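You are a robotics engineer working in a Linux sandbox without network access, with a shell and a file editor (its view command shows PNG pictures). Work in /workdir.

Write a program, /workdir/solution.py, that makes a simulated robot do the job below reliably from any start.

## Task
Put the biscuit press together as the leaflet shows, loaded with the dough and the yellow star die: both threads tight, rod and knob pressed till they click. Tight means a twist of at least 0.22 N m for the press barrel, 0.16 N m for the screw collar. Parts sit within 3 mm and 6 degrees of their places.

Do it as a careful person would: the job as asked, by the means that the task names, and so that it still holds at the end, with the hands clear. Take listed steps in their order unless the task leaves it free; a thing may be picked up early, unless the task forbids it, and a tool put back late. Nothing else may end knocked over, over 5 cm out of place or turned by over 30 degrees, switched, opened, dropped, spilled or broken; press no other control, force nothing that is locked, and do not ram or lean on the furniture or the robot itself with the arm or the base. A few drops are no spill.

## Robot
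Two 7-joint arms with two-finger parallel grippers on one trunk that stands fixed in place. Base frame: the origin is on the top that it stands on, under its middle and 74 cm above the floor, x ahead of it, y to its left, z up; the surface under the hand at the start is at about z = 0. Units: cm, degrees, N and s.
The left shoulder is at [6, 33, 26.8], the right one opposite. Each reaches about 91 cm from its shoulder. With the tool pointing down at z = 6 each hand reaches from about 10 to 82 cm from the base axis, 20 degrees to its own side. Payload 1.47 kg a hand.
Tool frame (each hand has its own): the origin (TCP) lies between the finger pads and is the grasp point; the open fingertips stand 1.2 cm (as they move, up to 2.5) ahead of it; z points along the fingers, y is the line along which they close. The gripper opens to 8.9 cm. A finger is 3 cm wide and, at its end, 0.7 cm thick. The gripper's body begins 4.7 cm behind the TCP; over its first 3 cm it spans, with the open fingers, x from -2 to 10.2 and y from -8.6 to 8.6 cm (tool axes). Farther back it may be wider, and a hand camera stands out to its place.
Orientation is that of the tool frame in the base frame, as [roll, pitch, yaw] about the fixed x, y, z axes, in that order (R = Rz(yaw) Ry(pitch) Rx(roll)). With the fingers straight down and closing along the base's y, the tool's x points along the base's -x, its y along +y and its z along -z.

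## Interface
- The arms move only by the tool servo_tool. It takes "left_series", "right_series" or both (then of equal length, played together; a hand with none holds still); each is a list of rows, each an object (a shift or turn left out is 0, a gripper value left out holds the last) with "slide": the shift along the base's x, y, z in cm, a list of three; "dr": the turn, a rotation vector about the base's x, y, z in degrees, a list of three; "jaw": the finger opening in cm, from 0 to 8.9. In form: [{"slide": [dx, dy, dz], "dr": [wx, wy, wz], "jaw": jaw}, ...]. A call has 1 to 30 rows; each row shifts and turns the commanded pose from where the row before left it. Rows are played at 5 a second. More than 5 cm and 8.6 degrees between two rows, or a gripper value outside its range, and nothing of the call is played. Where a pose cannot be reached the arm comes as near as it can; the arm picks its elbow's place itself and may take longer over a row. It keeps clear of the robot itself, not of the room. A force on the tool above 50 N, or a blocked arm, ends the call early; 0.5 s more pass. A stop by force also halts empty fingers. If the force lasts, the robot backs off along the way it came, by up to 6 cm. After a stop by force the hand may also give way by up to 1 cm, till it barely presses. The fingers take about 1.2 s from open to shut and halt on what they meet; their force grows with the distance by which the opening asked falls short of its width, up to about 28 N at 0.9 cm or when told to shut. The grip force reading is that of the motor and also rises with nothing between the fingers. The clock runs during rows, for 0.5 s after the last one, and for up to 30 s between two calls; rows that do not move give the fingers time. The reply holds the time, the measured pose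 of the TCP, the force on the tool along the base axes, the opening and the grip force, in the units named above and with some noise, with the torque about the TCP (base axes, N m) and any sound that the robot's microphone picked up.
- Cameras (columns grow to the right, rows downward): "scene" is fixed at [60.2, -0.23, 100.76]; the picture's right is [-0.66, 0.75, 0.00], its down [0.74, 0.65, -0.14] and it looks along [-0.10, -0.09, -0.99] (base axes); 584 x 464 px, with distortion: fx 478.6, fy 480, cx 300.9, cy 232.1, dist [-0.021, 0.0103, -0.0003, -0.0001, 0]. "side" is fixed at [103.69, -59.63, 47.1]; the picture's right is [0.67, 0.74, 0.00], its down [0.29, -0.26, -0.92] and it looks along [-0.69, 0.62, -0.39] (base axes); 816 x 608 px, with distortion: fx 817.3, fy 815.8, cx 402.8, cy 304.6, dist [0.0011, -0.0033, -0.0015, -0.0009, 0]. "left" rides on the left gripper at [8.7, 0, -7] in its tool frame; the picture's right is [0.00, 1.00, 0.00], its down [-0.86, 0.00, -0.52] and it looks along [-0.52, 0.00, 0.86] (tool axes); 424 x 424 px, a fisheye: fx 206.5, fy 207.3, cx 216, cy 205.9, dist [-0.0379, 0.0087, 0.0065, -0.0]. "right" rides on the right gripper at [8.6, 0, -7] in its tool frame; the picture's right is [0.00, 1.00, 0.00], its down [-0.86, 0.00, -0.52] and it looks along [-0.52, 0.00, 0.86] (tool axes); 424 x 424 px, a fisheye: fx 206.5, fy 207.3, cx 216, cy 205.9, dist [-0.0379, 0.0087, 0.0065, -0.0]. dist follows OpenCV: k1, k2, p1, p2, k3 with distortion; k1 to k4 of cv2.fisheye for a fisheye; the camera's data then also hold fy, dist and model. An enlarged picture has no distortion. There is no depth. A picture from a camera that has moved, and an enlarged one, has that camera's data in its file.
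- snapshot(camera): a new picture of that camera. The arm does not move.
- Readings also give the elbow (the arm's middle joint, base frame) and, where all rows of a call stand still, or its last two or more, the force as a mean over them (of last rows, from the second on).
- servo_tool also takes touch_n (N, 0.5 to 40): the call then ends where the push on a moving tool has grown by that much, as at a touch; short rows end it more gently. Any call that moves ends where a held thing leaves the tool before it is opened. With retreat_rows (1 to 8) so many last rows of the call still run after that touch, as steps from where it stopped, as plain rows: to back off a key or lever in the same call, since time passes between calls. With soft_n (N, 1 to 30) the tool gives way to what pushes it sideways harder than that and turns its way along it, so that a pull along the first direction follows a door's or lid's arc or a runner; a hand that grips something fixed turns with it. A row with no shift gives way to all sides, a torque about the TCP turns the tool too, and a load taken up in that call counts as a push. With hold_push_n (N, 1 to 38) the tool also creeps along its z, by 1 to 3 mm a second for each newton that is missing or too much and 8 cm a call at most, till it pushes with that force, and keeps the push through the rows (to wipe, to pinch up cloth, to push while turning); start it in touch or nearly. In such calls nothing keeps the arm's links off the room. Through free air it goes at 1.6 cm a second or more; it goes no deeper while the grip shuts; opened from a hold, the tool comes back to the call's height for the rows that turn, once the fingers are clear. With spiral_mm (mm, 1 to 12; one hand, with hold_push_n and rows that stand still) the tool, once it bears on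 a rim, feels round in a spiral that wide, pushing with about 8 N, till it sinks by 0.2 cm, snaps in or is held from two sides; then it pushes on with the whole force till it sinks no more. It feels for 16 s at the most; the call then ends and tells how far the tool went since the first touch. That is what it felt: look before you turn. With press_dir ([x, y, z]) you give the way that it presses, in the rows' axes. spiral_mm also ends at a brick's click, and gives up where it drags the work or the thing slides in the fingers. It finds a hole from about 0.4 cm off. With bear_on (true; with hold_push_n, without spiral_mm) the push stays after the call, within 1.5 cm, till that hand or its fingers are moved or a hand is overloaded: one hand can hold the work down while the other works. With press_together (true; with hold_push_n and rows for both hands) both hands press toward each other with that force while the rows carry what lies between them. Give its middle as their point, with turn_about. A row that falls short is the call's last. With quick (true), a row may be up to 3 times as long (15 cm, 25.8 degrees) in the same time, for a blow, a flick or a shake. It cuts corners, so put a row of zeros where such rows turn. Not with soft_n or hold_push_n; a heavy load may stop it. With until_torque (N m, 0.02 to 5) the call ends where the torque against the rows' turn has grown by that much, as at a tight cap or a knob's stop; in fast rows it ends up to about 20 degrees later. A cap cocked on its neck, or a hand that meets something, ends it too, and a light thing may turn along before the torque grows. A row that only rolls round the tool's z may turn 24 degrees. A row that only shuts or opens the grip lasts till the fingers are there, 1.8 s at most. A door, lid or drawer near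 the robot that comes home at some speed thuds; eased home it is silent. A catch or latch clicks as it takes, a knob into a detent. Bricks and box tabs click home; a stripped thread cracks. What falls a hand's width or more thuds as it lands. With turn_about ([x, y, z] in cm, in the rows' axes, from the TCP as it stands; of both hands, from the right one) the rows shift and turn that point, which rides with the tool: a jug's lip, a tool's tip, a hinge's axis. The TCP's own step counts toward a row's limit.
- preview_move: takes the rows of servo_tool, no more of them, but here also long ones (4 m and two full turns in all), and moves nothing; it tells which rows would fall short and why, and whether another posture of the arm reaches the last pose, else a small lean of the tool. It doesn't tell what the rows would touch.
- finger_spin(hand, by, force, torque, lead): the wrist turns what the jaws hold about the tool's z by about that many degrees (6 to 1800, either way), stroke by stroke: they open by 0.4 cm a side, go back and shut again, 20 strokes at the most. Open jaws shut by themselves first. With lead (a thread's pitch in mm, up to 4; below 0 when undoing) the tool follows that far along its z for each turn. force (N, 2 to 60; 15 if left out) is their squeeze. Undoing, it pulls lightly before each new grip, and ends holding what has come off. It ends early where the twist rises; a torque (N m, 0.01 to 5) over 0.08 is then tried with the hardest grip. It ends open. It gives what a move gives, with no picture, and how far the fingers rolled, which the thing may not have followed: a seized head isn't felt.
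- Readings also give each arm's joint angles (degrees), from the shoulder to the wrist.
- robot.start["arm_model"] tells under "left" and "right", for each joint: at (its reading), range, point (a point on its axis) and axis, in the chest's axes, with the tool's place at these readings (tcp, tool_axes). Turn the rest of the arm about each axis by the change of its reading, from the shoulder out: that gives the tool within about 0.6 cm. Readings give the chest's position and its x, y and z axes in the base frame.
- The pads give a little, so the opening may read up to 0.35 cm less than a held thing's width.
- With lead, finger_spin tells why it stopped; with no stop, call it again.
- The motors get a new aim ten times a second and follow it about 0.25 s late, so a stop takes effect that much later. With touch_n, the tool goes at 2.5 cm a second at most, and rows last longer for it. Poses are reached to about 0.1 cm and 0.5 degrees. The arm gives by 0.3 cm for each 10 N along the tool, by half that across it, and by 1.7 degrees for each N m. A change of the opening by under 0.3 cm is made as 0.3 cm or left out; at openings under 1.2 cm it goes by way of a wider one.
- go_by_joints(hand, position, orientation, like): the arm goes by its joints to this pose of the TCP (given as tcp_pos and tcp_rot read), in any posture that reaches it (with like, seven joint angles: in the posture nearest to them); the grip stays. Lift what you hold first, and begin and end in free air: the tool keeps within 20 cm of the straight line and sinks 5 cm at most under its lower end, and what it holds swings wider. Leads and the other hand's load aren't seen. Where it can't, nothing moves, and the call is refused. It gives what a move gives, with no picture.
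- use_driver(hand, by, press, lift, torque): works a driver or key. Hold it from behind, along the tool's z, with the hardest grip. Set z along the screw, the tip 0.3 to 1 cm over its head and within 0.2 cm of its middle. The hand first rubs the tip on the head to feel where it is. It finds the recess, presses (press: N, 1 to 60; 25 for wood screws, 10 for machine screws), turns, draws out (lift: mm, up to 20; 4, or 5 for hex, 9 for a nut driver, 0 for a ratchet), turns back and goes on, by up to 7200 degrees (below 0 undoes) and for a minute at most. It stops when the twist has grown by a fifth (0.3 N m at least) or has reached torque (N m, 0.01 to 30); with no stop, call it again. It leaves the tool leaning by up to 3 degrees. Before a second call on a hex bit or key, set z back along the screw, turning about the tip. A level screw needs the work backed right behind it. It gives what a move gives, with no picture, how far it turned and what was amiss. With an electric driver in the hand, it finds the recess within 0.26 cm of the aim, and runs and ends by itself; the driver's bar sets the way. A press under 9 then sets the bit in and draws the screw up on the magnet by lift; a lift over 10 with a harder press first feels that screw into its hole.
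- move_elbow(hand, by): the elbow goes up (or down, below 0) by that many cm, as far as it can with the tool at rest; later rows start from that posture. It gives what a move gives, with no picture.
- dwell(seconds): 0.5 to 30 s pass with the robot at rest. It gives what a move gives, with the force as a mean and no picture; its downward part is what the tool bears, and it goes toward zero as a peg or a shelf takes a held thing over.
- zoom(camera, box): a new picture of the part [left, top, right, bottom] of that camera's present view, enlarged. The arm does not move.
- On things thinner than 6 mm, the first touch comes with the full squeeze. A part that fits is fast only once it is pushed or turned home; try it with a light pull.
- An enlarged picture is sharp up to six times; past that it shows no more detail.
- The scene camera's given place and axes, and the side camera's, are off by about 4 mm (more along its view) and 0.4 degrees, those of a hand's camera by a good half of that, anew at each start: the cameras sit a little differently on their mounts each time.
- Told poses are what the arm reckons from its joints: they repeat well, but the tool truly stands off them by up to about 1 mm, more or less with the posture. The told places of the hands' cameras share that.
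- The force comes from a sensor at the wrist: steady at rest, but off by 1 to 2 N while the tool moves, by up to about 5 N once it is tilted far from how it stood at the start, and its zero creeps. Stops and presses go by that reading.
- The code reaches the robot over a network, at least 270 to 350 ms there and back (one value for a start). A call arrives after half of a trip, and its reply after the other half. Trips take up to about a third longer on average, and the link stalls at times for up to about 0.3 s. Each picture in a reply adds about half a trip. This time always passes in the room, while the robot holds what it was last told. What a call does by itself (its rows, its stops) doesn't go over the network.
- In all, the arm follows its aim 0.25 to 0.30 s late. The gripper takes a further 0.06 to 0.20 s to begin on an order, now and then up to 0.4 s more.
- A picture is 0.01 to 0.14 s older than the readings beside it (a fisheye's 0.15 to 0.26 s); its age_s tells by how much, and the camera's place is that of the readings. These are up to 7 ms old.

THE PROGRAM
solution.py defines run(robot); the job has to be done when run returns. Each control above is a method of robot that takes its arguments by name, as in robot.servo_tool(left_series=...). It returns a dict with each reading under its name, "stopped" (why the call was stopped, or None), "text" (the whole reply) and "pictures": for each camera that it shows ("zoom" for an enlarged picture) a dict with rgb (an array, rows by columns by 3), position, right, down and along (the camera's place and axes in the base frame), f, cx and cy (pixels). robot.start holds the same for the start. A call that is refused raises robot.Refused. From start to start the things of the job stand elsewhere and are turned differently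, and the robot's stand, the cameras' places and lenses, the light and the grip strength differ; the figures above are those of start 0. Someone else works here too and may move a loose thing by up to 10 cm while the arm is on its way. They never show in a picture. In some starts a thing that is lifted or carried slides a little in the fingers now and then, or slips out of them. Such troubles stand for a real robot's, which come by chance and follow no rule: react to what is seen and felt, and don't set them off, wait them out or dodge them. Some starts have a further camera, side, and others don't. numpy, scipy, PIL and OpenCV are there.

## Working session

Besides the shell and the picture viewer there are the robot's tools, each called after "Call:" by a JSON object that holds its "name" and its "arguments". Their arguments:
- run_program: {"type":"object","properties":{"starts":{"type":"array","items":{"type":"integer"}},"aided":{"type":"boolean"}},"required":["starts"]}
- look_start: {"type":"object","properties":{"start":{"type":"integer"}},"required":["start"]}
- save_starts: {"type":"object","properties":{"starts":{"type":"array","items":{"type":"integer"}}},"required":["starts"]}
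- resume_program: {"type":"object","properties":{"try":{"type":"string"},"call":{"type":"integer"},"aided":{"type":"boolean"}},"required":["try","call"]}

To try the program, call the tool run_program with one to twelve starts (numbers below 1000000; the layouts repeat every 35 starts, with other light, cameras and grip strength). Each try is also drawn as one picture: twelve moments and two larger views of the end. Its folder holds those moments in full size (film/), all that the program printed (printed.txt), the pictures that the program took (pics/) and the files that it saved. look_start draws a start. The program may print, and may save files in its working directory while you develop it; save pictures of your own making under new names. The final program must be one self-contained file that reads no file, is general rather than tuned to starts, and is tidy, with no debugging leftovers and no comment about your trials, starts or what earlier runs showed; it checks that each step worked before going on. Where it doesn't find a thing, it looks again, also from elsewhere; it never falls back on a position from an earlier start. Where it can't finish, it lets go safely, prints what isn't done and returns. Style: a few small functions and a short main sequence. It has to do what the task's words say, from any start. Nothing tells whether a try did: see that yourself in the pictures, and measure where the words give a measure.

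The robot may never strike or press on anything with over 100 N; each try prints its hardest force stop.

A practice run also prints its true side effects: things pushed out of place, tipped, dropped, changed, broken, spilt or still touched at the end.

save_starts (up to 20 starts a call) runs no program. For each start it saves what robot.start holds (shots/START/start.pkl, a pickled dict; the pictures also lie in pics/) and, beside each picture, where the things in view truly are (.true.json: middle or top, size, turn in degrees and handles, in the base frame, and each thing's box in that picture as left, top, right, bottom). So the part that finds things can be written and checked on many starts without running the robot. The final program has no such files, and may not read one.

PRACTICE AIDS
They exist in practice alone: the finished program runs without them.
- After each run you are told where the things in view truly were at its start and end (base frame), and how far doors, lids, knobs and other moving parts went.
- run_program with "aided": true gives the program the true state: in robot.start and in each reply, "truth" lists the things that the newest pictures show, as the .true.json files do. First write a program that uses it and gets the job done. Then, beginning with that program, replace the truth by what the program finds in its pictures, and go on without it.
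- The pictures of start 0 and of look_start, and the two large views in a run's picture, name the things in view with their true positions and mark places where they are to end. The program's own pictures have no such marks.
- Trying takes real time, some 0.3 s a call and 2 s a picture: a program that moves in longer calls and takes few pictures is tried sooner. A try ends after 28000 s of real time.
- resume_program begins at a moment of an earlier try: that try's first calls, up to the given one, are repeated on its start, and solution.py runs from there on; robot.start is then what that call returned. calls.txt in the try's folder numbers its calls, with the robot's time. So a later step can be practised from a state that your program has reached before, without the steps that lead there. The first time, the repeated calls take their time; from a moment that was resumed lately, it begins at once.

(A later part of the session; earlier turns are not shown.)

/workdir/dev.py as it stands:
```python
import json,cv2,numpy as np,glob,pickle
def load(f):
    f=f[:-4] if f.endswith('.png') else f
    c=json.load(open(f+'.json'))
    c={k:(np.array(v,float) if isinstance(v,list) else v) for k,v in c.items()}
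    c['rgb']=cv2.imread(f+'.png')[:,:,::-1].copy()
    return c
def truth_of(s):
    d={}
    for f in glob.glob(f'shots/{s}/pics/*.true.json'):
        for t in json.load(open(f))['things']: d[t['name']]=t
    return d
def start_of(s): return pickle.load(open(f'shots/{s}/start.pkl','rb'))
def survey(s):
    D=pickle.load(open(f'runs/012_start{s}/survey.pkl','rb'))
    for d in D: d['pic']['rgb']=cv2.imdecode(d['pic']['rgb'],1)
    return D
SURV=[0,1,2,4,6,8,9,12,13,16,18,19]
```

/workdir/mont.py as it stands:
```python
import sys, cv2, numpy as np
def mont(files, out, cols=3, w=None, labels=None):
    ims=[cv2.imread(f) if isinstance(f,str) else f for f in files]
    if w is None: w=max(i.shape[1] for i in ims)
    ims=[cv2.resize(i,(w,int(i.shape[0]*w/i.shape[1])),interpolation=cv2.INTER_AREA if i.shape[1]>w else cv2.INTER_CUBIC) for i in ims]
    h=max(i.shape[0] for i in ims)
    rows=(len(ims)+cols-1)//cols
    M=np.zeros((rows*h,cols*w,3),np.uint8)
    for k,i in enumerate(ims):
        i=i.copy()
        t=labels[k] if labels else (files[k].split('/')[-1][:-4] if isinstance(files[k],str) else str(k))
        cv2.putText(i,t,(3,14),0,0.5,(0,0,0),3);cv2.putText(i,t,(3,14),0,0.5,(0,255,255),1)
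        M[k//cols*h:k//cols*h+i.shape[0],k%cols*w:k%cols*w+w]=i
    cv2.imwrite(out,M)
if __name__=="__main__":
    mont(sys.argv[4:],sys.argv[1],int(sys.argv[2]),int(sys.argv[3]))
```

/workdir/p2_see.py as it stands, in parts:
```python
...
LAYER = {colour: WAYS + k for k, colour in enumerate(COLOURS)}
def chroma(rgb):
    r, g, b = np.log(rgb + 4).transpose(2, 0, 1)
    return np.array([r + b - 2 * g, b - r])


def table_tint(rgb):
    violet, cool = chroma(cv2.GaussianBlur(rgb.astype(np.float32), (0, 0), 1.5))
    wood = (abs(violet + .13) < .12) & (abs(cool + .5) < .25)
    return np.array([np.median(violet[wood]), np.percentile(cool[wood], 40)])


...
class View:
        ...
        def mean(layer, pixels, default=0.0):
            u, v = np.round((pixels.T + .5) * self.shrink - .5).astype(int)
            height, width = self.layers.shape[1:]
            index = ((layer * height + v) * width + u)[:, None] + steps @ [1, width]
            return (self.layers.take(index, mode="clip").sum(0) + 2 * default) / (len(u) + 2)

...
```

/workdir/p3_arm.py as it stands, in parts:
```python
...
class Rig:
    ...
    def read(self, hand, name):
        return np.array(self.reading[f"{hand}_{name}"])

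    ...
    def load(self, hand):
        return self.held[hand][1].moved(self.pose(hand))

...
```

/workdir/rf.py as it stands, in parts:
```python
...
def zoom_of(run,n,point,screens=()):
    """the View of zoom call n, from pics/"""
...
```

```bash
cd /workdir && cat p1_geo.py; cat om.py; cat rr.py
```

```text
"""Assembles the biscuit press. Units are cm, degrees and N; poses are 4 x 4 matrices."""
from collections import namedtuple
from functools import cache
from itertools import pairwise, product

import cv2
import numpy as np
from scipy.spatial.distance import cdist
from scipy.spatial.transform import Rotation

X, Y, Z = np.eye(3)


class Setback(Exception):
    """A step went wrong in a way that a fresh look and another attempt may mend."""


# ---------------------------------------------------------------- geometry

def unit(v):
    return np.asarray(v, float) / np.linalg.norm(v)


def heading(azimuth, tilt=90):
    a, t = np.radians([azimuth, tilt])
    return np.array([np.cos(a) * np.sin(t), np.sin(a) * np.sin(t), np.cos(t)])


def angle(a, b):
    return np.degrees(np.arccos(np.clip(unit(a) @ unit(b), -1, 1)))


def frame(origin, z=Z, x=(1, 1e-3, 2e-3)):
    y = unit(np.cross(z, x))
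    return np.vstack([np.c_[np.cross(y, unit(z)), y, unit(z), origin], [0, 0, 0, 1]])


def shift(v):
    return frame(v, Z, X)


def turn(degrees, about=(0, 0, 0)):
    """Turn by a rotation vector about a point."""
    pose = np.eye(4)
    pose[:3, :3] = Rotation.from_rotvec(degrees, degrees=True).as_matrix()
    pose[:3, 3] = about - pose[:3, :3] @ about
    return pose


def swing(a, b, about):
    """The shortest turn about a point that takes one direction to another."""
    return turn(unit(np.cross(a, b) + 1e-9) * angle(a, b), about)


def turn_between(a, b):
    return Rotation.from_matrix(b[:3, :3] @ a[:3, :3].T).as_rotvec(degrees=True)


def to_world(pose, points):
    return np.asarray(points, float) @ pose[:3, :3].T + pose[:3, 3]


def to_local(pose, points):
    return (points - pose[:3, 3]) @ pose[:3, :3]


class Round:
    """A solid of revolution about z, made of coloured stretches from one (r, z) to the next."""

    def __init__(self, stretches, colours):
        self.stretches, self.colours = np.array(stretches, float), np.array(colours)
        self.corners = np.unique(self.stretches.reshape(-1, 2), axis=0)
        self.radius, self.height = self.corners.max(0)
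        self.middle = Z * self.height / 2
        self.reach = np.hypot(self.radius, self.height / 2)
        self.colour = "red" if "red" in colours else colours[-1]
        self.mark = Z * self.stretches[self.colours == self.colour, :, 1].mean()

    def cast(self, eye, rays):
        """How many ray lengths away each ray meets the surface, and the colour there."""
        start = self.stretches[:, 0]
        dr, dz = (self.stretches[:, 1] - start).T
        dz = np.where(abs(dz) < 1e-3, 1e-3, dz)
        r0, r1 = start[:, 0] + dr / dz * (eye[2] - start[:, 1]), dr / dz * rays[:, 2:]
        a = (rays[:, :2] ** 2).sum(1)[:, None] - r1 ** 2 + 1e-12
        b = (rays[:, :2] @ eye[:2])[:, None] - r0 * r1
        square = b * b - a * (eye[:2] @ eye[:2] - r0 ** 2)
        t = (-b + np.sqrt(abs(square)) * [[[-1]], [[1]]]) / a
        along = (eye[2] + t * rays[:, 2:] - start[:, 1]) / dz
        t = np.where((square > 0) & (t > 0) & (abs(along - .5) <= .5), t, np.inf).min(0)
        return t.min(1), self.colours[t.argmin(1)]

    def edges(self, eye, step):
        """Points and tangents along the rims and the two side contours."""
        points, tangents = [], []
        for r, z in self.corners[self.corners[:, 0] > 0]:
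            a = np.linspace(0, 2 * np.pi, max(10, int(6.3 * r / step)), endpoint=False)
            points.append(np.c_[r * np.cos(a), r * np.sin(a), 0 * a + z])
            tangents.append(np.c_[-np.sin(a), np.cos(a), 0 * a])
        for (r0, z0), (r1, z1) in self.stretches:
            if z1 - z0 < step:
                continue
            graze = (r0 + (r1 - r0) / (z1 - z0) * (eye[2] - z0)) / (np.hypot(*eye[:2]) + 1e-6)
            for side in (-1, 1) if abs(graze) < 1 else ():
                out = heading(np.degrees(np.arctan2(eye[1], eye[0]) + side * np.arccos(graze)))
                line = out * (r1 - r0) + Z * (z1 - z0)
                part = np.arange(step / 2, z1 - z0, step)[:, None] / (z1 - z0)
                points.append(out * r0 + Z * z0 + part * line)
                tangents.append(np.tile(unit(line), (len(part), 1)))
        return np.vstack(points), np.vstack(tangents)

    def distance(self, points):
        """Distance to the outer surface, below 0 inside."""
        r, z = np.hypot(points[:, :1], points[:, 1:2]), points[:, 2:]
        walls = self.stretches[self.stretches[:, 1, 1] > self.stretches[:, 0, 1]]
        gaps = np.array([r - walls[:, :, 0].mean(1), np.maximum(walls[:, 0, 1] - z, z - walls[:, 1, 1])])
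        return (np.linalg.norm(gaps.clip(0), axis=0) + gaps.max(0).clip(None, 0)).min(1)


def lathe(outline, colours):
    return Round(list(zip(outline, outline[1:])), np.resize(colours.split(), len(outline) - 1))


def stack(heights):
    """The named parts on one axis, each at its height."""
    return Round(np.vstack([SHAPES[name].stretches + [0, z] for name, z in heights.items()]),
                 np.concatenate([SHAPES[name].colours for name in heights]))


class Box:
    """A box between two corners."""

    def __init__(self, low, high, colour="board"):
        self.low, self.high = np.sort([low, high], axis=0).astype(float)
        self.colour, self.colours = colour, np.array([colour])
        self.middle = self.mark = (self.low + self.high) / 2
        self.reach = np.linalg.norm(self.high - self.middle)

    def cast(self, eye, rays):
        t = (np.array([self.low, self.high])[:, None] - eye) / (rays + 1e-9)
        near, far = t.min(0).max(1), t.max(0).min(1)
        return np.where((near < far) & (near > 0), near, np.inf), self.colours.repeat(len(rays))

    def edges(self, eye=None, step=1.0):
        points, tangents = [], []
        for k in range(3):
            lines = [np.linspace(a, b, 2 + (i == k) * int((b - a) / step))
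                     for i, (a, b) in enumerate(zip(self.low, self.high))]
            points += product(*lines)
            tangents += [np.eye(3)[k]] * 4 * len(lines[k])
        return np.array(points), np.array(tangents)

    def distance(self, points):
        gaps = np.maximum(self.low - points, points - self.high)
        return np.linalg.norm(gaps.clip(0), axis=1) + gaps.max(1).clip(None, 0)


class Balls:
    """Balls about points."""

    def __init__(self, centres, radii):
        self.centres, self.radii, self.middle = centres, radii, centres.mean(0)
        self.reach = (np.linalg.norm(centres - self.middle, axis=1) + radii).max()

    def cast(self, eye, rays):
        t = rays @ (self.centres - eye).T / (rays ** 2).sum(1)[:, None]
        miss = np.linalg.norm(eye + t[..., None] * rays[:, None] - self.centres, axis=2)
        return np.where((miss < self.radii) & (t > 0), t, np.inf).min(1), None

    def distance(self, points):
        return (cdist(points, self.centres) - self.radii).min(1)


class Thing:
    """A shape at a pose."""

    def __init__(self, shape, pose, score=0.0):
        self.shape, self.pose, self.score = shape, pose, score
        self.foot, self.axis = pose[:3, 3], pose[:3, 2]
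        self.middle = to_world(pose, shape.middle)

    def moved(self, motion):
        return Thing(self.shape, motion @ self.pose, self.score)

    def cast(self, eye, rays):
        return self.shape.cast(to_local(self.pose, eye), rays @ self.pose[:3, :3])

    def distance(self, points):
        return self.shape.distance(to_local(self.pose, points))


# ---------------------------------------------------------------- what there is

DIE = [(0, 0), (2.4, 0), (2.5, .1), (2.5, .6), (2.4, .7), (0, .7)]
SHAPES = {
    "leaflet": Box((-30.5, -21, -.3), (0, 21, 0), "white"),
    "board": Box((-12.5, -9.5, 0), (12.5, 9.5, 1)),
    "peg": lathe([(0, 0), (.45, 0), (.45, 2), (0, 2)], "board"),
    "socket": lathe([(0, 0), (1.4, 0), (1.4, 2.4), (.69, 2.4), (.69, 0)], "board"),
    "die": lathe(DIE, "yellow"),
    "blue die": lathe(DIE, "blue"),
    "pink die": lathe(DIE, "pink"),
    "barrel": lathe([(2.2, 0), (2.5, 0), (2.5, 1.8), (2.5, 8.7), (2.5, 10.5), (2.2, 10.5), (2.2, 8.7),
                     (2.2, 1.8), (2.2, 0)], "white white glass red red red glass white"),
    "ring": lathe([(2, 0), (3.6, 0), (3.6, .25), (2.9, 1.4), (2.9, 3.4), (2.7, 3.4), (2.55, 3.25),
                   (2.55, 1.4), (2, 1.4), (2, 0)], "red"),
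    "collar": lathe([(2.55, 0), (2.9, 0), (2.9, 1.8), (1.2, 1.8), (1.2, 2.5), (.56, 2.5), (.56, 1.4),
                     (2.55, 1.4), (2.55, 0)], "red"),
    "knob": lathe([(.4, 0), (1.05, 0), (1.05, 1.6), (2, 1.6), (2, 2.6), (1.2, 3.1), (0, 3.2), (0, 1.3),
                   (.4, 1.3), (.4, 0)], "red"),
    "piston": lathe([(0, 0), (2.02, 0), (2.15, .13), (2.15, 1.2), (1, 1.2), (1, 3.6), (.72, 3.6),
                     (.52, 3.4), (.52, 2), (0, 2)], "white"),
    "dough": lathe([(0, 0), (1.85, 0), (2.05, .2), (2.05, 6), (1.85, 6.2), (0, 6.2)], "dough"),
    "spring": lathe([(0, 0), (.95, 0), (.95, 5.6), (0, 5.6)], "coil"),
    "rod": lathe([(0, 0), (.5, 0), (.5, 9.2), (.35, 9.2), (.35, 10.5), (0, 10.5)], "any any metal any metal"),
}
# Blanked out of the pictures with a margin, since their white edges look like the rod or the spring.
LEAFLET_MASK = Box((-31, -21.8, -.3), (0, 21.8, 1))
ARM_FOOT_MASK = lathe([(0, 0), (7.3, 0), (7.3, 2), (5.5, 2), (5.5, 26), (0, 26)], "white")
# The rod is a mirror: upright it takes the table's colour, lying down it shines but for its flanks.
STANDING_ROD = stack({"socket": 0, "rod": 0})
LYING_ROD = lathe([(0, 0), (.43, 0), (.43, 9.2), (.28, 9.2), (.28, 10.5), (0, 10.5)], "metal")
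# The tilts in which a part can come to rest, the likeliest first; all others only stand upright.
RESTS = {"barrel": (90, 0, 180), "collar": (0, 18, 180, 90), "knob": (0, 180, 60, 90), "piston": (0, 22, 110, 180),
         "dough": (0, 90), "spring": (0, 90), "rod": (0, 90), "die": (0, 90, 20, 55)}
# om.py H run/tag ... : montage of overlays into v/a.jpg
import cv2,sys,glob,numpy as np
H=int(sys.argv[1]); ims=[]
for a in sys.argv[2:]:
    if '/' in a: run,a=a.split('/')
    for f in sorted(glob.glob(f'runs/{run}/o{a}*.jpg'))[:1]:
        i=cv2.imread(f); i=cv2.resize(i,(int(i.shape[1]*H/i.shape[0]),H)); cv2.putText(i,a,(4,16),0,.55,(255,255,255),2); ims.append(i)
rows=[[]]
for i in ims:
    if sum(x.shape[1] for x in rows[-1])+i.shape[1]>1700: rows.append([])
    rows[-1].append(i)
rows=[np.hstack(r) for r in rows]; W=max(r.shape[1] for r in rows)
cv2.imwrite('v/a.jpg',np.vstack([np.pad(r,((0,0),(0,W-r.shape[1]),(0,0))) for r in rows]))
# python3 rr.py 'runs glob' name,name : re-runs recorded recognitions with /tmp/p2_old.py and p2_see.py, prints the differences
exec(open('rf.py').read())
import glob,re,sys
new=recognise; G=dict(globals()); src=open('/tmp/p2_old.py').read(); exec(src[src.index('def search('):],G); old=G['recognise']
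def records(run):
    with open(f'runs/{run}/fits.pkl','rb') as f:
        while True:
            try: yield pickle.load(f)
            except EOFError: return
MOUNT=frame([8.65,0,-7],[-.52,0,.86],[0,1,0])
for d in sorted(glob.glob('runs/'+sys.argv[1])):
    run=d[5:]; R=list(records(run)); jaw={'left':8.9,'right':8.9}; count=0; last={}
    for l in open(d+'/log.txt'):
        m=re.search(r' ([LR]) jaw .* op (\S+)',l)
        if m: jaw['left' if m[1]=='L' else 'right']=float(m[2])
        m=re.match(r'\[(\d+)\]\s+rec (\w+) sc (\S+) .*true tilt (\S+)',l)
        if not m or m[2] not in sys.argv[2].split(',') or float(m[3])<.5: continue
        n,name=int(m[1]),m[2]; r=min(R,key=lambda r:abs(r['n']-n)+500*(r['n']>n)); tr=np.array(r['truth'][name]['centre'])
        scr=[_thing(p) for p in r['views'][0][1] if p[0]!=name and (p[0]!='box' or p[2][1]>20)]; vs=[]
        for k,cam in re.findall(r"'(\d+)_(\w+)'",l):
            v=zoom_of(run,int(k),np.array(re.search(r'foot \[([^\]]*)',l)[1].split(),float),scr)
            if cam in SIDE: v.screens=v.screens+gripper(frame(v.eye,v.axes[2],v.axes[0])@np.linalg.inv(MOUNT),jaw[cam])
            vs.append(v)
        b=blobs(v,SHAPES[name],3); c=v.at_height(np.array(v.rgb.shape[1::-1])/2,2)[0]
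        p=min(b,key=lambda q:np.linalg.norm(q-c)) if name=='barrel' and len(b) else c
        g=[last[name]] if cam in SIDE and name in last else []
        if g: p=to_world(g[0].pose,g[0].shape.mark)
        a,b=old(name,SHAPES[name],vs,p),new(name,SHAPES[name],vs,p,g); count+=1; last[name]=b
        bad=lambda t: abs(abs(90-angle(t.axis,Z))-abs(90-float(m[4])))>28
        if np.linalg.norm(a.middle-b.middle)>.7 or bad(a) or bad(b):
            print(run[9:],n,name,cam,'tt',m[4],*[f'| {t.score:.2f} tilt {angle(t.axis,Z):.0f} err {np.linalg.norm((t.middle-tr)[:2]):.1f}' for t in (a,b)],flush=True)
    print(f'({count})',end=' ',flush=True)
```

```bash
cd /workdir && python3 om.py 420 055_start254/312 314 318 331 340 349 353 357 && grep -h "rec rod.*_left\|rec rod.*_right" runs/05[1-5]_*/log.txt | grep -v "err \[ *-\?[1-9]" | awk '{print $5}' | sort | tr '\n' ' '
```

```text
0.23 0.23 0.24 0.25 0.25 0.25 0.25 0.26 0.27 0.27 0.28 0.28 0.64 0.66 0.67 0.67 0.67 0.72 0.72 0.72 0.72 0.72 0.73 0.73 0.73 0.73 0.73 0.73 0.74 0.74 0.74 0.74 0.74 0.74 0.74 0.74 0.74 0.74 0.74 0.74 0.74 0.74 0.74 0.74 0.74 0.74 0.74 0.74 0.74 0.74 0.75 0.75 0.75 0.75 0.75 0.75 0.75 0.75 0.75 0.75 0.75 0.75 0.75 0.75 0.75 0.76 0.76 0.76 0.76 0.76 0.76 0.76 0.76 0.76 0.76 0.77 0.77 0.77 0.77 0.77 0.77 0.78 0.80 0.82 
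```

View /workdir/v/a.jpg

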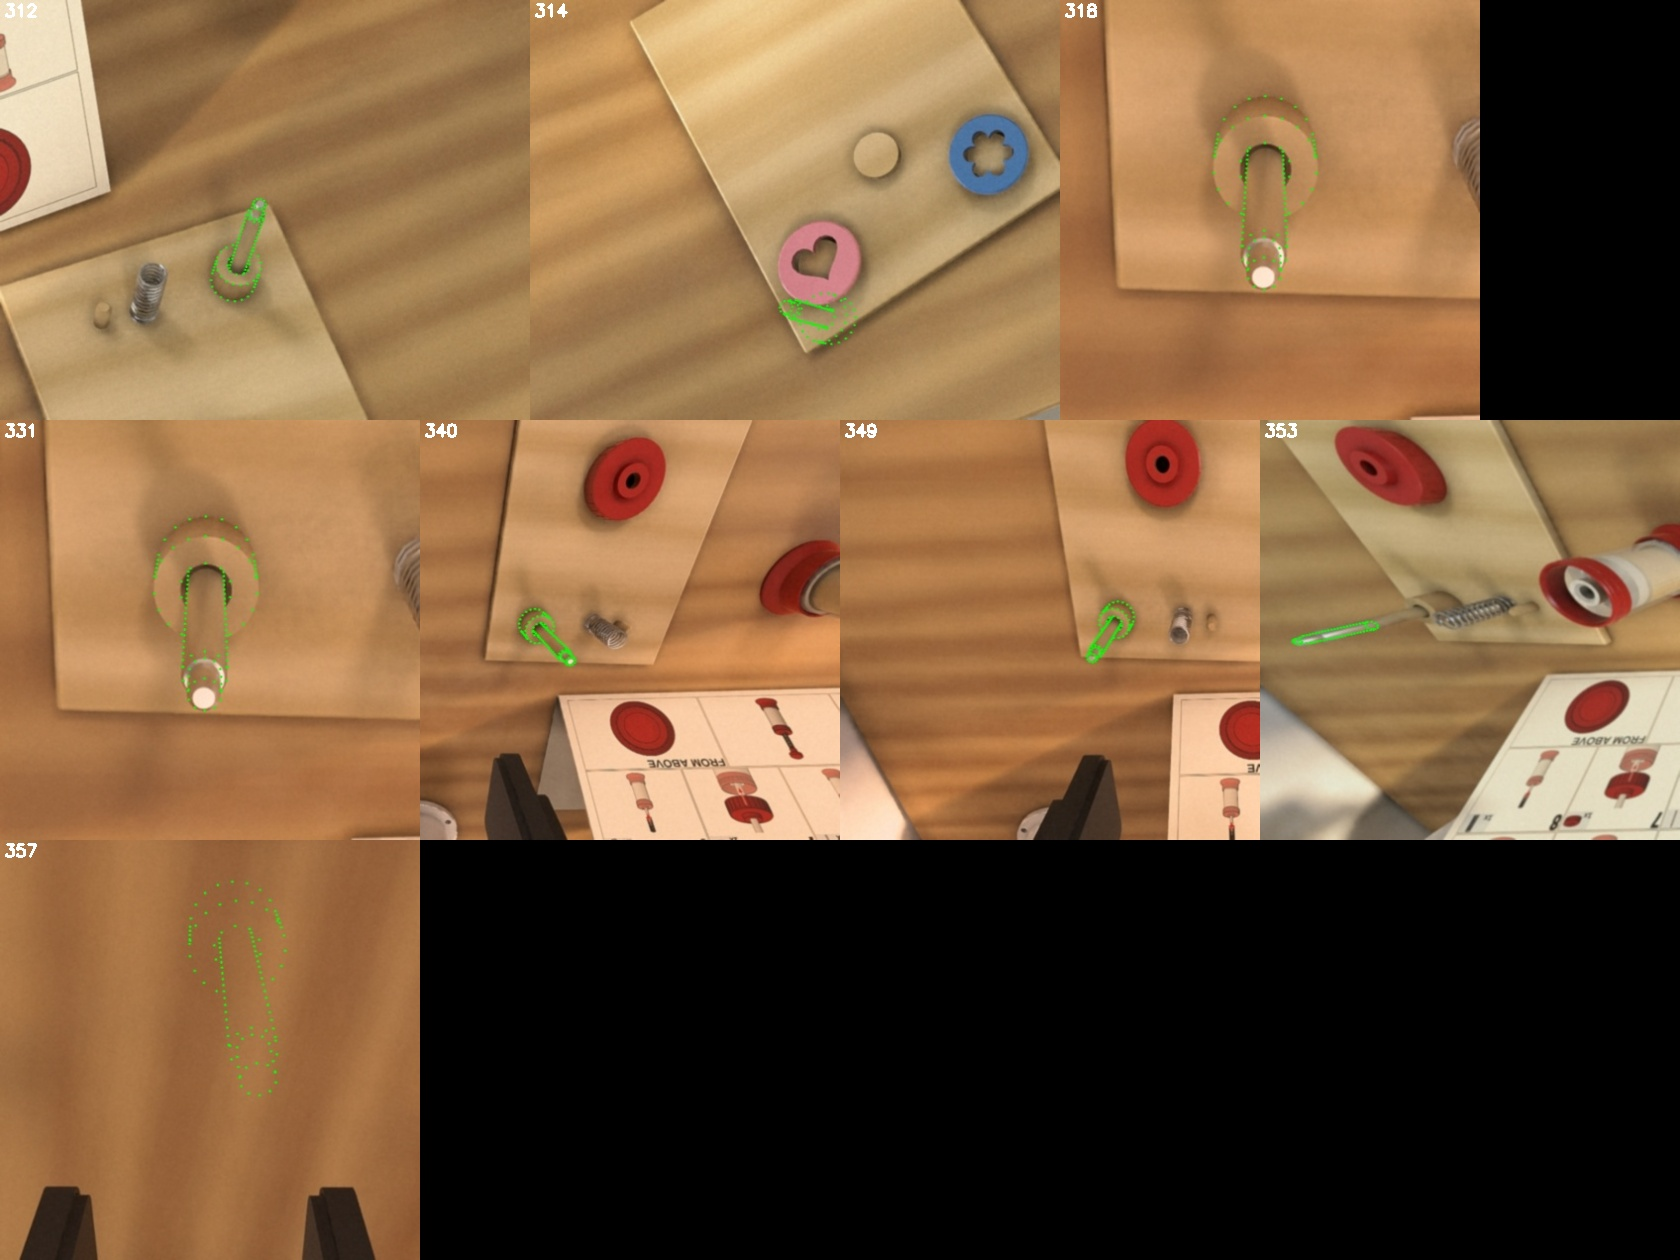

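```bash
cd /workdir && cat p3_arm.py
```

```text
# ---------------------------------------------------------------- the robot

SIDE = {"left": 1, "right": -1}
OTHER = {"left": "right", "right": "left"}
WIDE = 8.9
CHANCE = np.random.default_rng(0)               # so that a second attempt need not repeat the first
PAD = 1.55                                      # half a finger's width
TIP_CORNER = np.array([1.4, 5.3, 1.11])         # an open fingertip's outer corner on the camera's side


def fingertip(jaw):
    """How far the fingertips stand ahead of the TCP at that opening."""
    return np.sqrt(5.47 ** 2 - (jaw / 2 - .95) ** 2) - 3


def gripper(pose, jaw):
    """The gripper as boxes; the first six are its fingers."""
    y, z = jaw / 2, fingertip(jaw)
    boxes = [Box((-PAD, s * (y + a), z - b), (PAD, s * (y + c), z - d)) for s in (-1, 1)
             for a, b, c, d in ((0, 4.4, .7, 0), (.7, 4.4, 1.3, 1.1), (0, 6.5, 2.8, 3.6))]
    boxes += [Box((-2, -y - 4.4, -9), (2.8, y + 4.4, -4.6)), Box((-3.8, -4.5, -15), (3.8, 4.5, -8.5)),
              Box((-5.5, -1.6, -12.3), (-3.2, 1.6, -8.5)), Box((7.5, -1.6, -10.4), (11.1, 1.6, -6.8)),
              Box((3.7, -1, -13), (8.5, 1, -9))]
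    return [Thing(box, pose) for box in boxes]


@cache
def gripper_points(jaw):
    """Points all over the gripper's surface, in the tool's frame."""
    points = []
    for k, part in enumerate(gripper(np.eye(4), jaw)):
        box, step = part.shape, .8 if k < 6 else 1.3
        grid = np.array([*product(*(np.linspace(a, b, 2 + int((b - a) / step)) for a, b in zip(box.low, box.high)))])
        points.append(grid[box.distance(grid) > -1e-6])
    return np.vstack(points)


def clearance(points, things, radii=0.0):
    """The least gap between balls at the points and the things, as far as it is under 4 cm."""
    gaps = [4.0]
    for thing in things:
        near = np.linalg.norm(points - thing.middle, axis=1) - radii < thing.shape.reach + 4
        if near.any():
            gaps.append((thing.distance(points[near]) - (radii + 0 * near)[near]).min())
    return min(gaps)


def camera_pose(picture):
    return frame(picture["position"], picture["along"], picture["right"])


def camera_slip(picture, pose):
    """How far a hand's camera sits off its told place, in the tool's frame, by where it shows the open fingertips."""
    camera, planes, gaps = np.linalg.inv(pose) @ camera_pose(picture), [], []
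    lens = np.array([[picture["f"], 0, picture["cx"]], [0, picture["fy"], picture["cy"]], [0, 0, 1]])
    shade = np.log(picture["rgb"].max(2) + np.float32(4))
    pattern = np.pad(np.zeros((16, 16), np.float32), (0, 8), constant_values=1)     # a dark corner, bright beyond
    for side in ([1, 1, 1], [1, -1, 1]):
        points = (TIP_CORNER + np.tensordot(np.mgrid[-2:1.7:.04, -2.2:1.9:.04], [Y, Z], (0, 0))) * side
        pixels, _ = cv2.fisheye.projectPoints(to_local(camera, points), 0 * Z, 0 * Z, lens, np.array(picture["dist"]))
        scores = cv2.matchTemplate(cv2.remap(shade, np.float32(pixels), None, cv2.INTER_LINEAR), pattern, cv2.TM_CCOEFF)
        sight = unit(points[16:, 16:][np.unravel_index(scores.argmax(), scores.shape)] - camera[:3, 3])
        planes.append(np.eye(3) - np.outer(sight, sight))
        gaps.append(planes[-1] @ (TIP_CORNER * side - camera[:3, 3]))
    slip = np.linalg.solve(sum(planes), sum(gaps))
    return slip * (np.linalg.norm(slip) < 1.3)  # more than that, and something else was taken for a finger


class Arm:
    """One arm's kinematics and bulk."""

    def __init__(self, start, hand):
        model, self.side = start["arm_model"][hand], SIDE[hand]
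        chest = np.vstack([np.c_[np.transpose(start["chest axes"]), start["chest position"]], [0, 0, 0, 1]])
        self.zero, (self.low, self.high) = np.array(model["at"]), np.transpose(model["range"])
        self.points, self.axes = to_world(chest, model["point"]), np.array(model["axis"]) @ chest[:3, :3].T
        self.tool = chest @ frame(model["tcp"], model["tool_axes"][2], model["tool_axes"][0])

    def forward(self, joints):
        """The tool's pose, and a point and the direction of each joint's axis."""
        turns = Rotation.from_rotvec(self.axes * (joints - self.zero)[:, None], degrees=True).as_matrix()
        pose, points, axes = np.eye(4), [], []
        for point, axis, rotation in zip(self.points, self.axes, turns):
            points.append(pose[:3, :3] @ point + pose[:3, 3])
            axes.append(pose[:3, :3] @ axis)
            pose[:3, :3] = pose[:3, :3] @ rotation
            pose[:3, 3] = points[-1] - pose[:3, :3] @ point
        return pose @ self.tool, np.array(points), np.array(axes)

    def inverse(self, goal, joints):
        """Joints that reach the goal with the third left as it is, or None."""
        joints = np.array(joints, float)
        for _ in range(20):
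            pose, points, axes = self.forward(joints)
            error = np.r_[(goal - pose)[:3, 3] / 30, np.radians(turn_between(pose, goal))]
            if abs(error).max() < .002:
                joints[::2] = (joints[::2] + 180) % 360 - 180
                return joints if (joints > self.low + 8).all() and (joints < self.high - 8).all() else None
            slopes = np.vstack([np.cross(axes, pose[:3, 3] - points).T / 30, axes.T]) * [1, 1, 0, 1, 1, 1, 1]
            step = slopes.T @ np.linalg.solve(slopes @ slopes.T + 1e-4 * np.eye(6), error)
            joints += np.degrees(step) * min(1, .6 / abs(step).max())
        return None

    def postures(self, goal):
        """Joints that reach the goal with room to spare, the easiest first."""
        wrist = to_world(goal, -27 * Z) - self.points[1]
        bearing = np.degrees(np.arctan2(wrist[1], wrist[0])) * self.axes[0, 2]
        elbows = (0, -30, 30, -15, 15) if np.linalg.norm(wrist) < 73 else ()
        for elbow, (roll, spin) in product(elbows, ((0, 0), (-90, 0), (90, 0), (-90, 140), (90, -140))):
            joints = self.inverse(goal, [bearing, 0, elbow, 110, roll, 70, spin])
            if joints is not None and self.at_ease(joints):
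                yield joints

    @staticmethod
    def at_ease(joints):
        return (abs(joints - [40, 0, 0, 97, 0, 86, 0]) < [85, 70, 90, 73, 135, 76, 161]).all()

    def balls(self, joints):
        """Centres and radii of balls that cover the links."""
        pose, p, a = self.forward(joints)
        inner, outer = -7 * self.side * a[1], 8 * self.side * a[5]
        links = [(p[1], p[2], 5.5), (p[3] - 6 * a[3], p[3] + 6 * a[3], 5.5), (p[3], p[5], 5.5), (p[5], p[6], 5),
                 (p[6] - 8 * pose[:3, 2], to_world(pose, -18 * Z), 4.8),
                 (p[1] + inner, p[1] + inner + 14 * unit(p[2] - p[1]), 4.7),
                 (p[5] + outer, p[5] + outer + 16 * unit(p[3] - p[5]), 4)]
        return (np.vstack([np.linspace(start, end, 8) for start, end, _ in links]),
                np.repeat([radius for *_, radius in links], 8))


class Rig:
    """The robot with its newest readings, and what it knows of the things round it."""

    def __init__(self, robot):
        self.robot, self.reading, self.cameras = robot, robot.start, robot.start["pictures"]
        self.arms = {hand: Arm(robot.start, hand) for hand in SIDE}
        self.tints = {camera: table_tint(picture["rgb"]) for camera, picture in self.cameras.items()}
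        self.mounts = {hand: np.linalg.inv(self.pose(hand)) @ camera_pose(self.cameras[hand]) for hand in SIDE}
        self.slips = {hand: camera_slip(self.cameras[hand], self.pose(hand)) for hand in SIDE}
        self.drift = np.zeros(3)                # how far the scene camera stands off its told place
        self.floors = [Thing(Box((-50, -90, -9), (90, 90, 0)), np.eye(4))]
        self.fixtures, self.wall = [], 46.0
        self.things = {}                        # what is loose on the table, by name
        self.held = {}                          # for a hand, the name of its part and the part in the tool's frame
        self.sounds = ""
        self.setbacks = 0                       # in the present step
        self.built = {"ring": 0.0}              # the parts of the press and their heights

    def call(self, control, **arguments):
        try:
            reply = getattr(self.robot, control)(**arguments)
        except self.robot.Refused as refusal:
            raise Setback(f"{control} was refused: {refusal}") from None
        if "left_tcp_pos" in reply:
            self.reading = reply
        self.sounds += str(reply.get("heard") or "")
        for hand in list(self.held):
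            gone = f"({hand} hand): the held thing left" in str(reply.get("stopped"))
            firm = self.held[hand][0] != "dough"   # the dough is held too lightly for that warning to be trusted
            if gone and firm or self.jaw(hand) < .5 or self.read(hand, "grip_force") < .5:
                raise Setback(f"the {self.held.pop(hand)[0]} slipped from the fingers")
        return reply

    def read(self, hand, name):
        return np.array(self.reading[f"{hand}_{name}"])

    def pose(self, hand):
        rotation = Rotation.from_euler("xyz", self.read(hand, "tcp_rot"), degrees=True).as_matrix()
        return frame(self.read(hand, "tcp_pos"), rotation[:, 2], rotation[:, 0])

    def jaw(self, hand):
        return round(float(self.read(hand, "opening")), 1)

    def load(self, hand):
        return self.held[hand][1].moved(self.pose(hand))

    def tool(self, hand):
        """The gripper and what it holds."""
        return gripper(self.pose(hand), self.jaw(hand)) + ([self.load(hand)] if hand in self.held else [])

    def tool_points(self, hand):
        """Points all over the gripper and what it holds, in the tool's frame."""
        load = [outline(self.held[hand][1])] if hand in self.held else []
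        return np.vstack([gripper_points(self.jaw(hand)), *load])

    def loose(self, without):
        return [thing for name, thing in self.things.items() if name not in without]

    def masks(self):
        return ([Thing(LEAFLET_MASK, leaflet.pose) for leaflet in self.fixtures[:1]]
                + [Thing(ARM_FOOT_MASK, shift(arm.points[0] * [1, 1, 0])) for arm in self.arms.values()])

    def look(self, camera, points, margin, without=(), slack=(.03, .03)):
        """An enlarged picture of the points and what lies within the margin round them."""
        data, points = self.cameras[camera], np.atleast_2d(points)
        local = to_local(self.pose(camera) @ self.mounts[camera] if camera in SIDE else camera_pose(data), points)
        off = np.linalg.norm(local[:, :2], axis=1) + 1e-6
        spread = np.arctan2(off, local[:, 2]) / off if camera in SIDE else 1 / local[:, 2]
        pixels = data["f"] * spread[:, None] * local[:, :2] + [data["cx"], data["cy"]]
        border = data["f"] * margin / np.linalg.norm(local, axis=1)[:, None]
        low, high, size = (pixels - border).min(0), (pixels + border).max(0), np.array(data["rgb"].shape[1::-1])
        half = size / 2 * np.clip(((high - low) / size).max(), 1 / 6, 1)
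        centre = np.clip((low + high) / 2, half, size - half)
        picture = self.call("zoom", camera=camera, box=[*centre - half, *centre + half])["pictures"]["zoom"]
        slip = self.pose(camera)[:3, :3] @ self.slips[camera] if camera in SIDE else self.drift * (camera == "scene")
        picture = {**picture, "position": picture["position"] + slip}
        screens = self.loose(without) + self.masks() + self.tool("left") + self.tool("right")
        return View(picture, self.tints[camera], points.mean(0), screens, slack)

    def body(self, hand, joints=None):
        joints = self.read(hand, "joint angles") if joints is None else joints
        return Thing(Balls(*self.arms[hand].balls(joints)), np.eye(4))

    def around(self, hand, without=()):
        """All that this arm may run into."""
        return self.floors + self.fixtures + self.loose(without) + self.tool(OTHER[hand]) + [self.body(OTHER[hand])]

    def gap(self, hand, joints, things):
        """The least gap between the things and the arm with its gripper and load."""
        points = to_world(self.arms[hand].forward(joints)[0], self.tool_points(hand))
        return min(self.arm_gap(hand, joints, things), clearance(points, things))

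    def arm_gap(self, hand, joints, things):
        centres, radii = self.arms[hand].balls(joints)
        return clearance(centres, things, radii)

    def posture(self, hand, poses, things):
        """Joints for the first pose from which the arm can go on through the others, or None."""
        for first in self.arms[hand].postures(poses[0]):
            joints = first
            for pose in poses:
                joints = self.arms[hand].inverse(pose, joints)
                if joints is None or not Arm.at_ease(joints) or self.arm_gap(hand, joints, things) < 1.5:
                    break
            else:
                return first
        return None

    def can_follow(self, hand, poses, things):
        """Whether arm and gripper can go through the poses from where they are, clear of the things."""
        joints = self.read(hand, "joint angles")
        for pose in poses:
            joints = self.arms[hand].inverse(pose, joints)
            if joints is None or not Arm.at_ease(joints) or self.gap(hand, joints, things) < 1.5:
                return False
        return True

    def routes(self, hand, start, end):
        """Ways from some joints to others: over all that is loose, or straight, then round by chance."""
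        arm = self.arms[hand]
        poses = [arm.forward(joints)[0] for joints in (start, end)]
        hang = max(-(self.tool_points(hand) @ pose[2, :3]).min() for pose in poses)
        safe = max([outline(thing)[:, 2].max() for thing in self.loose(())], default=12) + hang + 2
        far = np.linalg.norm((poses[1] - poses[0])[:2, 3]) > 6
        for spread, height in product([0] + [25] * 8, (safe, 0, 38, 48) if far else (0, safe, 38, 48)):
            up, down = (arm.inverse(shift(Z * (height - pose[2, 3])) @ pose, joints) if height > pose[2, 3] else joints
                        for pose, joints in zip(poses, (start, end)))
            if up is not None and down is not None:
                via = (up + down) / 2 + CHANCE.uniform(-spread, spread, 7) * [1, 1, 1, 1, 0, 1, 0]
                if not spread or Arm.at_ease(via):
                    stops = [up, via, down] if spread else [up, down]
                    yield [start, *(stop for stop in stops if abs(stop - [start, end]).max(1).min() > 3), end]

    def route(self, hand, end):
        """Joints to pass, from the present ones to the last, on a way through free air."""
        start, things = self.read(hand, "joint angles"), self.around(hand)
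        least = min(self.gap(hand, joints, things) for joints in (start, end)) - .3
        for need in (2.5, 1.0):
            for route in self.routes(hand, start, end):
                if all(self.gap(hand, joints, things) > min(need, least) for a, b in pairwise(route)
                       for joints in np.linspace(a, b, 3 + int(abs(b - a).max() / 4))[1:]):
                    return route
        raise Setback("there is no free way for the arm")

    def travel(self, hand, goal, joints=None):
        """Goes to a pose by the joints, round whatever is in the way."""
        joints = self.posture(hand, [goal], self.around(hand)) if joints is None else joints
        if joints is None:
            raise Setback("a pose is out of reach")
        stops = [stop for a, b in pairwise(self.route(hand, joints))
                 for stop in np.linspace(a, b, 2 + int(abs(b - a).max() / 100))[1:]]
        for stop in stops:
            pose = goal if stop is stops[-1] else self.arms[hand].forward(stop)[0]
            reply = self.call("go_by_joints", hand=hand, position=list(pose[:3, 3]), like=list(stop),
                              orientation=list(Rotation.from_matrix(pose[:3, :3]).as_euler("xyz", degrees=True)))
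            if reply["stopped"]:
                raise Setback(reply["stopped"])

    def station(self, hand, height=32):
        """Where the hand waits, out of the scene camera's way."""
        return frame([35, SIDE[hand] * min(38, self.wall - 15 if hand == "left" else 38), height], -Z, X)

    def park(self, hand):
        if abs(self.pose(hand) - self.station(hand)).max() > .5:
            self.travel(hand, self.station(hand))

    def follow(self, hand, poses, **options):
        """Plays a row for each pose; tells why it stopped early, if it did."""
        rows = [{"slide": list((b - a)[:3, 3]), "dr": list(turn_between(a, b))}
                for a, b in pairwise([self.pose(hand), *poses])]
        for k in range(0, len(rows), 30):
            stopped = self.call("servo_tool", **{f"{hand}_series": rows[k:k + 30]}, **options)["stopped"]
            if stopped:
                return stopped
        return None

    def feel(self, hand, goal, pace, **options):
        """Goes straight to a pose, by that many cm a row; tells why it stopped early, if it did."""
        start = self.pose(hand)
        slide, spin = (goal - start)[:3, 3], turn_between(start, goal)
        count = 1 + int(max(np.linalg.norm(slide) / pace, np.linalg.norm(spin) / 6))
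        return self.follow(hand, [shift(slide * part) @ turn(spin * part, start[:3, 3]) @ start
                                  for part in np.linspace(0, 1, count + 1)[1:]], **options)

    def move(self, hand, goal, pace=2.0, **options):
        stopped = self.feel(hand, goal, pace, **options)
        if stopped:
            raise Setback(stopped)

    def slide(self, hand, by, pace=2.0):
        self.move(hand, shift(by) @ self.pose(hand), pace)

    def back_off(self, hand, by):
        self.slide(hand, -by * self.pose(hand)[:3, 2])

    def set_jaw(self, hand, jaw):
        self.call("servo_tool", **{f"{hand}_series": [{"jaw": float(min(jaw, WIDE))}, {}, {}, {}]})

    def let_go(self, hand):
        del self.held[hand]
        self.set_jaw(hand, self.jaw(hand) + 2.4)

    def wrench(self, hand):
        """The force on the resting tool, and the torque about its TCP."""
        self.call("dwell", seconds=.5)
        return np.array([self.read(hand, "ft_force"), self.read(hand, "moment")])
```

```bash
cd /workdir && ls runs/055_start254 | grep -v "^o[0-9]\|^v[0-9]" ; ls runs/055_start254/pics | head -12; cat rf.py; cat > /tmp/c.py <<'E'
exec(open('p1_geo.py').read()+open('p2_see.py').read())
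import glob,pickle
np.set_printoptions(precision=2,suppress=True)
for f in sorted(glob.glob('runs/055_start254/v*.pkl'))[::2]:
    p,tint,point,sl=pickle.load(open(f,'rb')); rgb=cv2.imdecode(p['rgb'],1)
    print(f[-13:],tint,table_tint(rgb),np.array(p['position']))
E
python3 - < /tmp/c.py 2>&1 | head -50
```

```text
calls.txt
film
film.png
fits.pkl
log.txt
pics
printed.txt
solution.py
000_left.json
000_left.png
000_right.json
000_right.png
000_scene.json
000_scene.png
000_side.json
000_side.png
006_zoom.json
006_zoom.png
007_zoom.json
007_zoom.png
# offline refits: exec(open('rf.py').read()); for r in fits('018_start0','spring'): r['thing'], r['views'], r['args'], r['truth']
exec(open('vt.py').read())
import pickle
def _thing(p):
    if p[0]=='box': return Thing(Box(p[1],p[2]),p[3])
    return Thing(SHAPES[p[0]] if p[0]!='press' else Round(p[1],p[2]),p[3])
def load_view(run,tag,screens=()):
    p,tint,point,slack=pickle.load(open(f'runs/{run}/v{tag}.pkl','rb'))
    v=View({**p,'rgb':cv2.imdecode(p['rgb'],1)},tint,point,list(screens),slack); v.tag=tag; return v
def fits(run,name=None,only=None):
    with open(f'runs/{run}/fits.pkl','rb') as f:
        while True:
            try: r=pickle.load(f)
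            except EOFError: return
            if (name and r['thing'][0]!=name) or (only and r['n'] not in only): continue
            r['thing'],r['out']=_thing(r['thing']),_thing(r['out'])
            r['views']=[load_view(run,tag,map(_thing,sc)) for tag,sc in r['views']]
            yield r
def zoom_of(run,n,point,screens=()):
    """the View of zoom call n, from pics/"""
    import glob
    zs=sorted(glob.glob(f'runs/{run}/pics/*_zoom.png'),key=lambda f:int(f.split('/')[-1].split('_')[0]))
    calls=[int(l.split()[0]) for l in open(f'runs/{run}/calls.txt') if 'zoom' in l]
    cam=glob.glob(f'runs/{run}/o{n:03d}_*.jpg')[0].split('_')[-1][:-4]
    tint=pickle.load(open(sorted(glob.glob(f'runs/{run}/v*_{cam}.pkl') or glob.glob(f'runs/{run}/v*.pkl'))[0],'rb'))[1]
    if cam=='scene': tint=table_tint(load(zs[0])['rgb'])
    return View(load(dict(zip(calls,zs))[n]),tint,np.array(point,float),list(screens))
v019_left.pkl [-0.05 -0.65] [-0.08 -0.71] [43.19 30.86 38.92]
036_right.pkl [-0.18 -0.61] [-0.15 -0.62] [49.96 -0.67 15.02]
039_right.pkl [-0.18 -0.61] [-0.15 -0.63] [49.93 -0.76 14.91]
v043_left.pkl [-0.05 -0.65] [-0.03 -0.7 ] [43.28 21.82 19.39]
v081_left.pkl [-0.05 -0.65] [-0.04 -0.57] [54.2  17.06 35.48]
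v095_left.pkl [-0.05 -0.65] [-0.05 -0.58] [ 49.63 -10.22  23.15]
v098_left.pkl [-0.05 -0.65] [-0.03 -0.64] [ 49.7  -10.27  23.29]
102_right.pkl [-0.18 -0.61] [-0.18 -0.69] [ 43.05 -33.47  19.76]
v117_left.pkl [-0.05 -0.65] [-0.04 -0.43] [45.37  9.18 19.2 ]
v222_left.pkl [-0.05 -0.65] [-0.04 -0.62] [43.25 21.8  28.65]
v245_left.pkl [-0.05 -0.65] [-0.03 -0.44] [42.12 -1.61 29.57]
260_right.pkl [-0.18 -0.61] [-0.2  -0.66] [ 42.87 -33.56  28.92]
263_right.pkl [-0.18 -0.61] [-0.19 -0.66] [ 42.86 -33.56  28.92]
274_right.pkl [-0.18 -0.61] [-0.19 -0.67] [ 42.88 -16.52  43.15]
295_right.pkl [-0.18 -0.61] [-0.19 -0.67] [ 42.65 -33.7   29.03]
298_right.pkl [-0.18 -0.61] [-0.19 -0.66] [ 42.66 -33.71  29.03]
308_right.pkl [-0.18 -0.61] [-0.2  -0.67] [ 42.65 -33.69  29.02]
```

Call:
{"name": "save_starts", "arguments": {"starts": [254]}}

```text
shots/254: start.pkl, pics/000_scene.true.json, pics/000_right.true.json, pics/000_left.true.json, pics/000_side.true.json
```

```bash
cd /workdir && cat vt.py; cat > /tmp/c.py <<'E'
exec(open('rf.py').read())
np.set_printoptions(precision=2,suppress=True)
v=zoom_of('055_start254',318,[38.6,21,5])
tint=np.array([-.05,-.65])
c=chroma(v.rgb)-tint[:,None,None]
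H,W=v.rgb.shape[:2]
for nm,(a,b) in dict(board=(.75,.15),sockettop=(.42,.36),table=(.5,.85),rodtop=(.484,.66),board2=(.25,.55)).items():
    print(nm,c[:,int(b*H)-2:int(b*H)+3,int(a*W)-2:int(a*W)+3].mean((1,2)),v.rgb[int(b*H),int(a*W)])
im=np.hstack([cv2.resize(v.rgb[:,:,::-1],(400,400))]+[cv2.resize(np.dstack([v.layers[LAYER[k]]*255]*3),(400,400)) for k in ('board','metal')]+[cv2.resize(cv2.imread('runs/055_start254/pics/000_left.png'),(400,400))])
cv2.imwrite('v/a.jpg',im)
E
python3 - < /tmp/c.py
```

```text
import time
from dev import *
from mont import mont
exec(open('p1_geo.py').read()); exec(open('p2_see.py').read())
np.set_printoptions(precision=2,suppress=True,linewidth=200)
NAME={"press foot ring":"ring","star die":"die","press barrel":"barrel","chilled dough log":"dough","piston":"piston","plunger rod":"rod","screw collar":"collar","long spring":"spring","palm knob":"knob","flower die":"blue die","heart die":"pink die","die board":"die board","plunger board":"rod board","biscuit press leaflet":"leaflet"}
def undist(p):
    p=dict(p); K=np.array([[p['f'],0,p['cx']],[0,p['fy'],p['cy']],[0,0,1]]); K2=K.copy(); K2[1,1]=p['f']
    p['rgb']=cv2.undistort(p['rgb'],K,np.array(p['dist']),None,K2); return p
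def tint_of(p,fish=False):
    C=chroma(cv2.GaussianBlur(p['rgb'].astype(np.float32),(0,0),1.5)).reshape(2,-1)
    w=(abs(C[0]+.13)<.12)&(abs(C[1]+.5)<.25)
    return np.array([np.median(C[0][w]),np.percentile(C[1][w],40)])
def draw(view,things,crop=None,up=1):
    im=cv2.resize(view.rgb.clip(0,255).astype(np.uint8)[:,:,::-1],None,fx=up,fy=up,interpolation=cv2.INTER_CUBIC).copy()
    for t,c in zip(things,[(0,255,0),(255,255,0)]*20):
        for u in (view.edges(t,t.shape.reach/12)[1]+.5)*up-.5: cv2.circle(im,(int(u[0]*16),int(u[1]*16)),14,c,-1,cv2.LINE_AA,4)
    return im
def placed(shape,middle,axis):
    return Thing(shape,frame(np.array(middle)-unit(axis)*shape.middle[2],axis))
exec(open('p3_arm.py').read())
def rpose(r,h): 
    T=np.eye(4); T[:3,:3]=Rotation.from_euler('xyz',r[h+'_tcp_rot'],degrees=True).as_matrix(); T[:3,3]=r[h+'_tcp_pos']; return T
board [-0.06 -0.05] [199.68 147.44  96.94]
sockettop [-0.06 -0.02] [181.42 135.16  91.01]
table [-0.01 -0.22] [167.6  111.02  67.88]
rodtop [0.05 0.45] [254.95 230.12 207.74]
board2 [-0.04 -0.01] [214.82 160.62 110.39][ WARN:0@0.682] global loadsave.cpp:1063 imwrite_ Unsupported depth image for selected encoder is fallbacked to CV_8U.
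```

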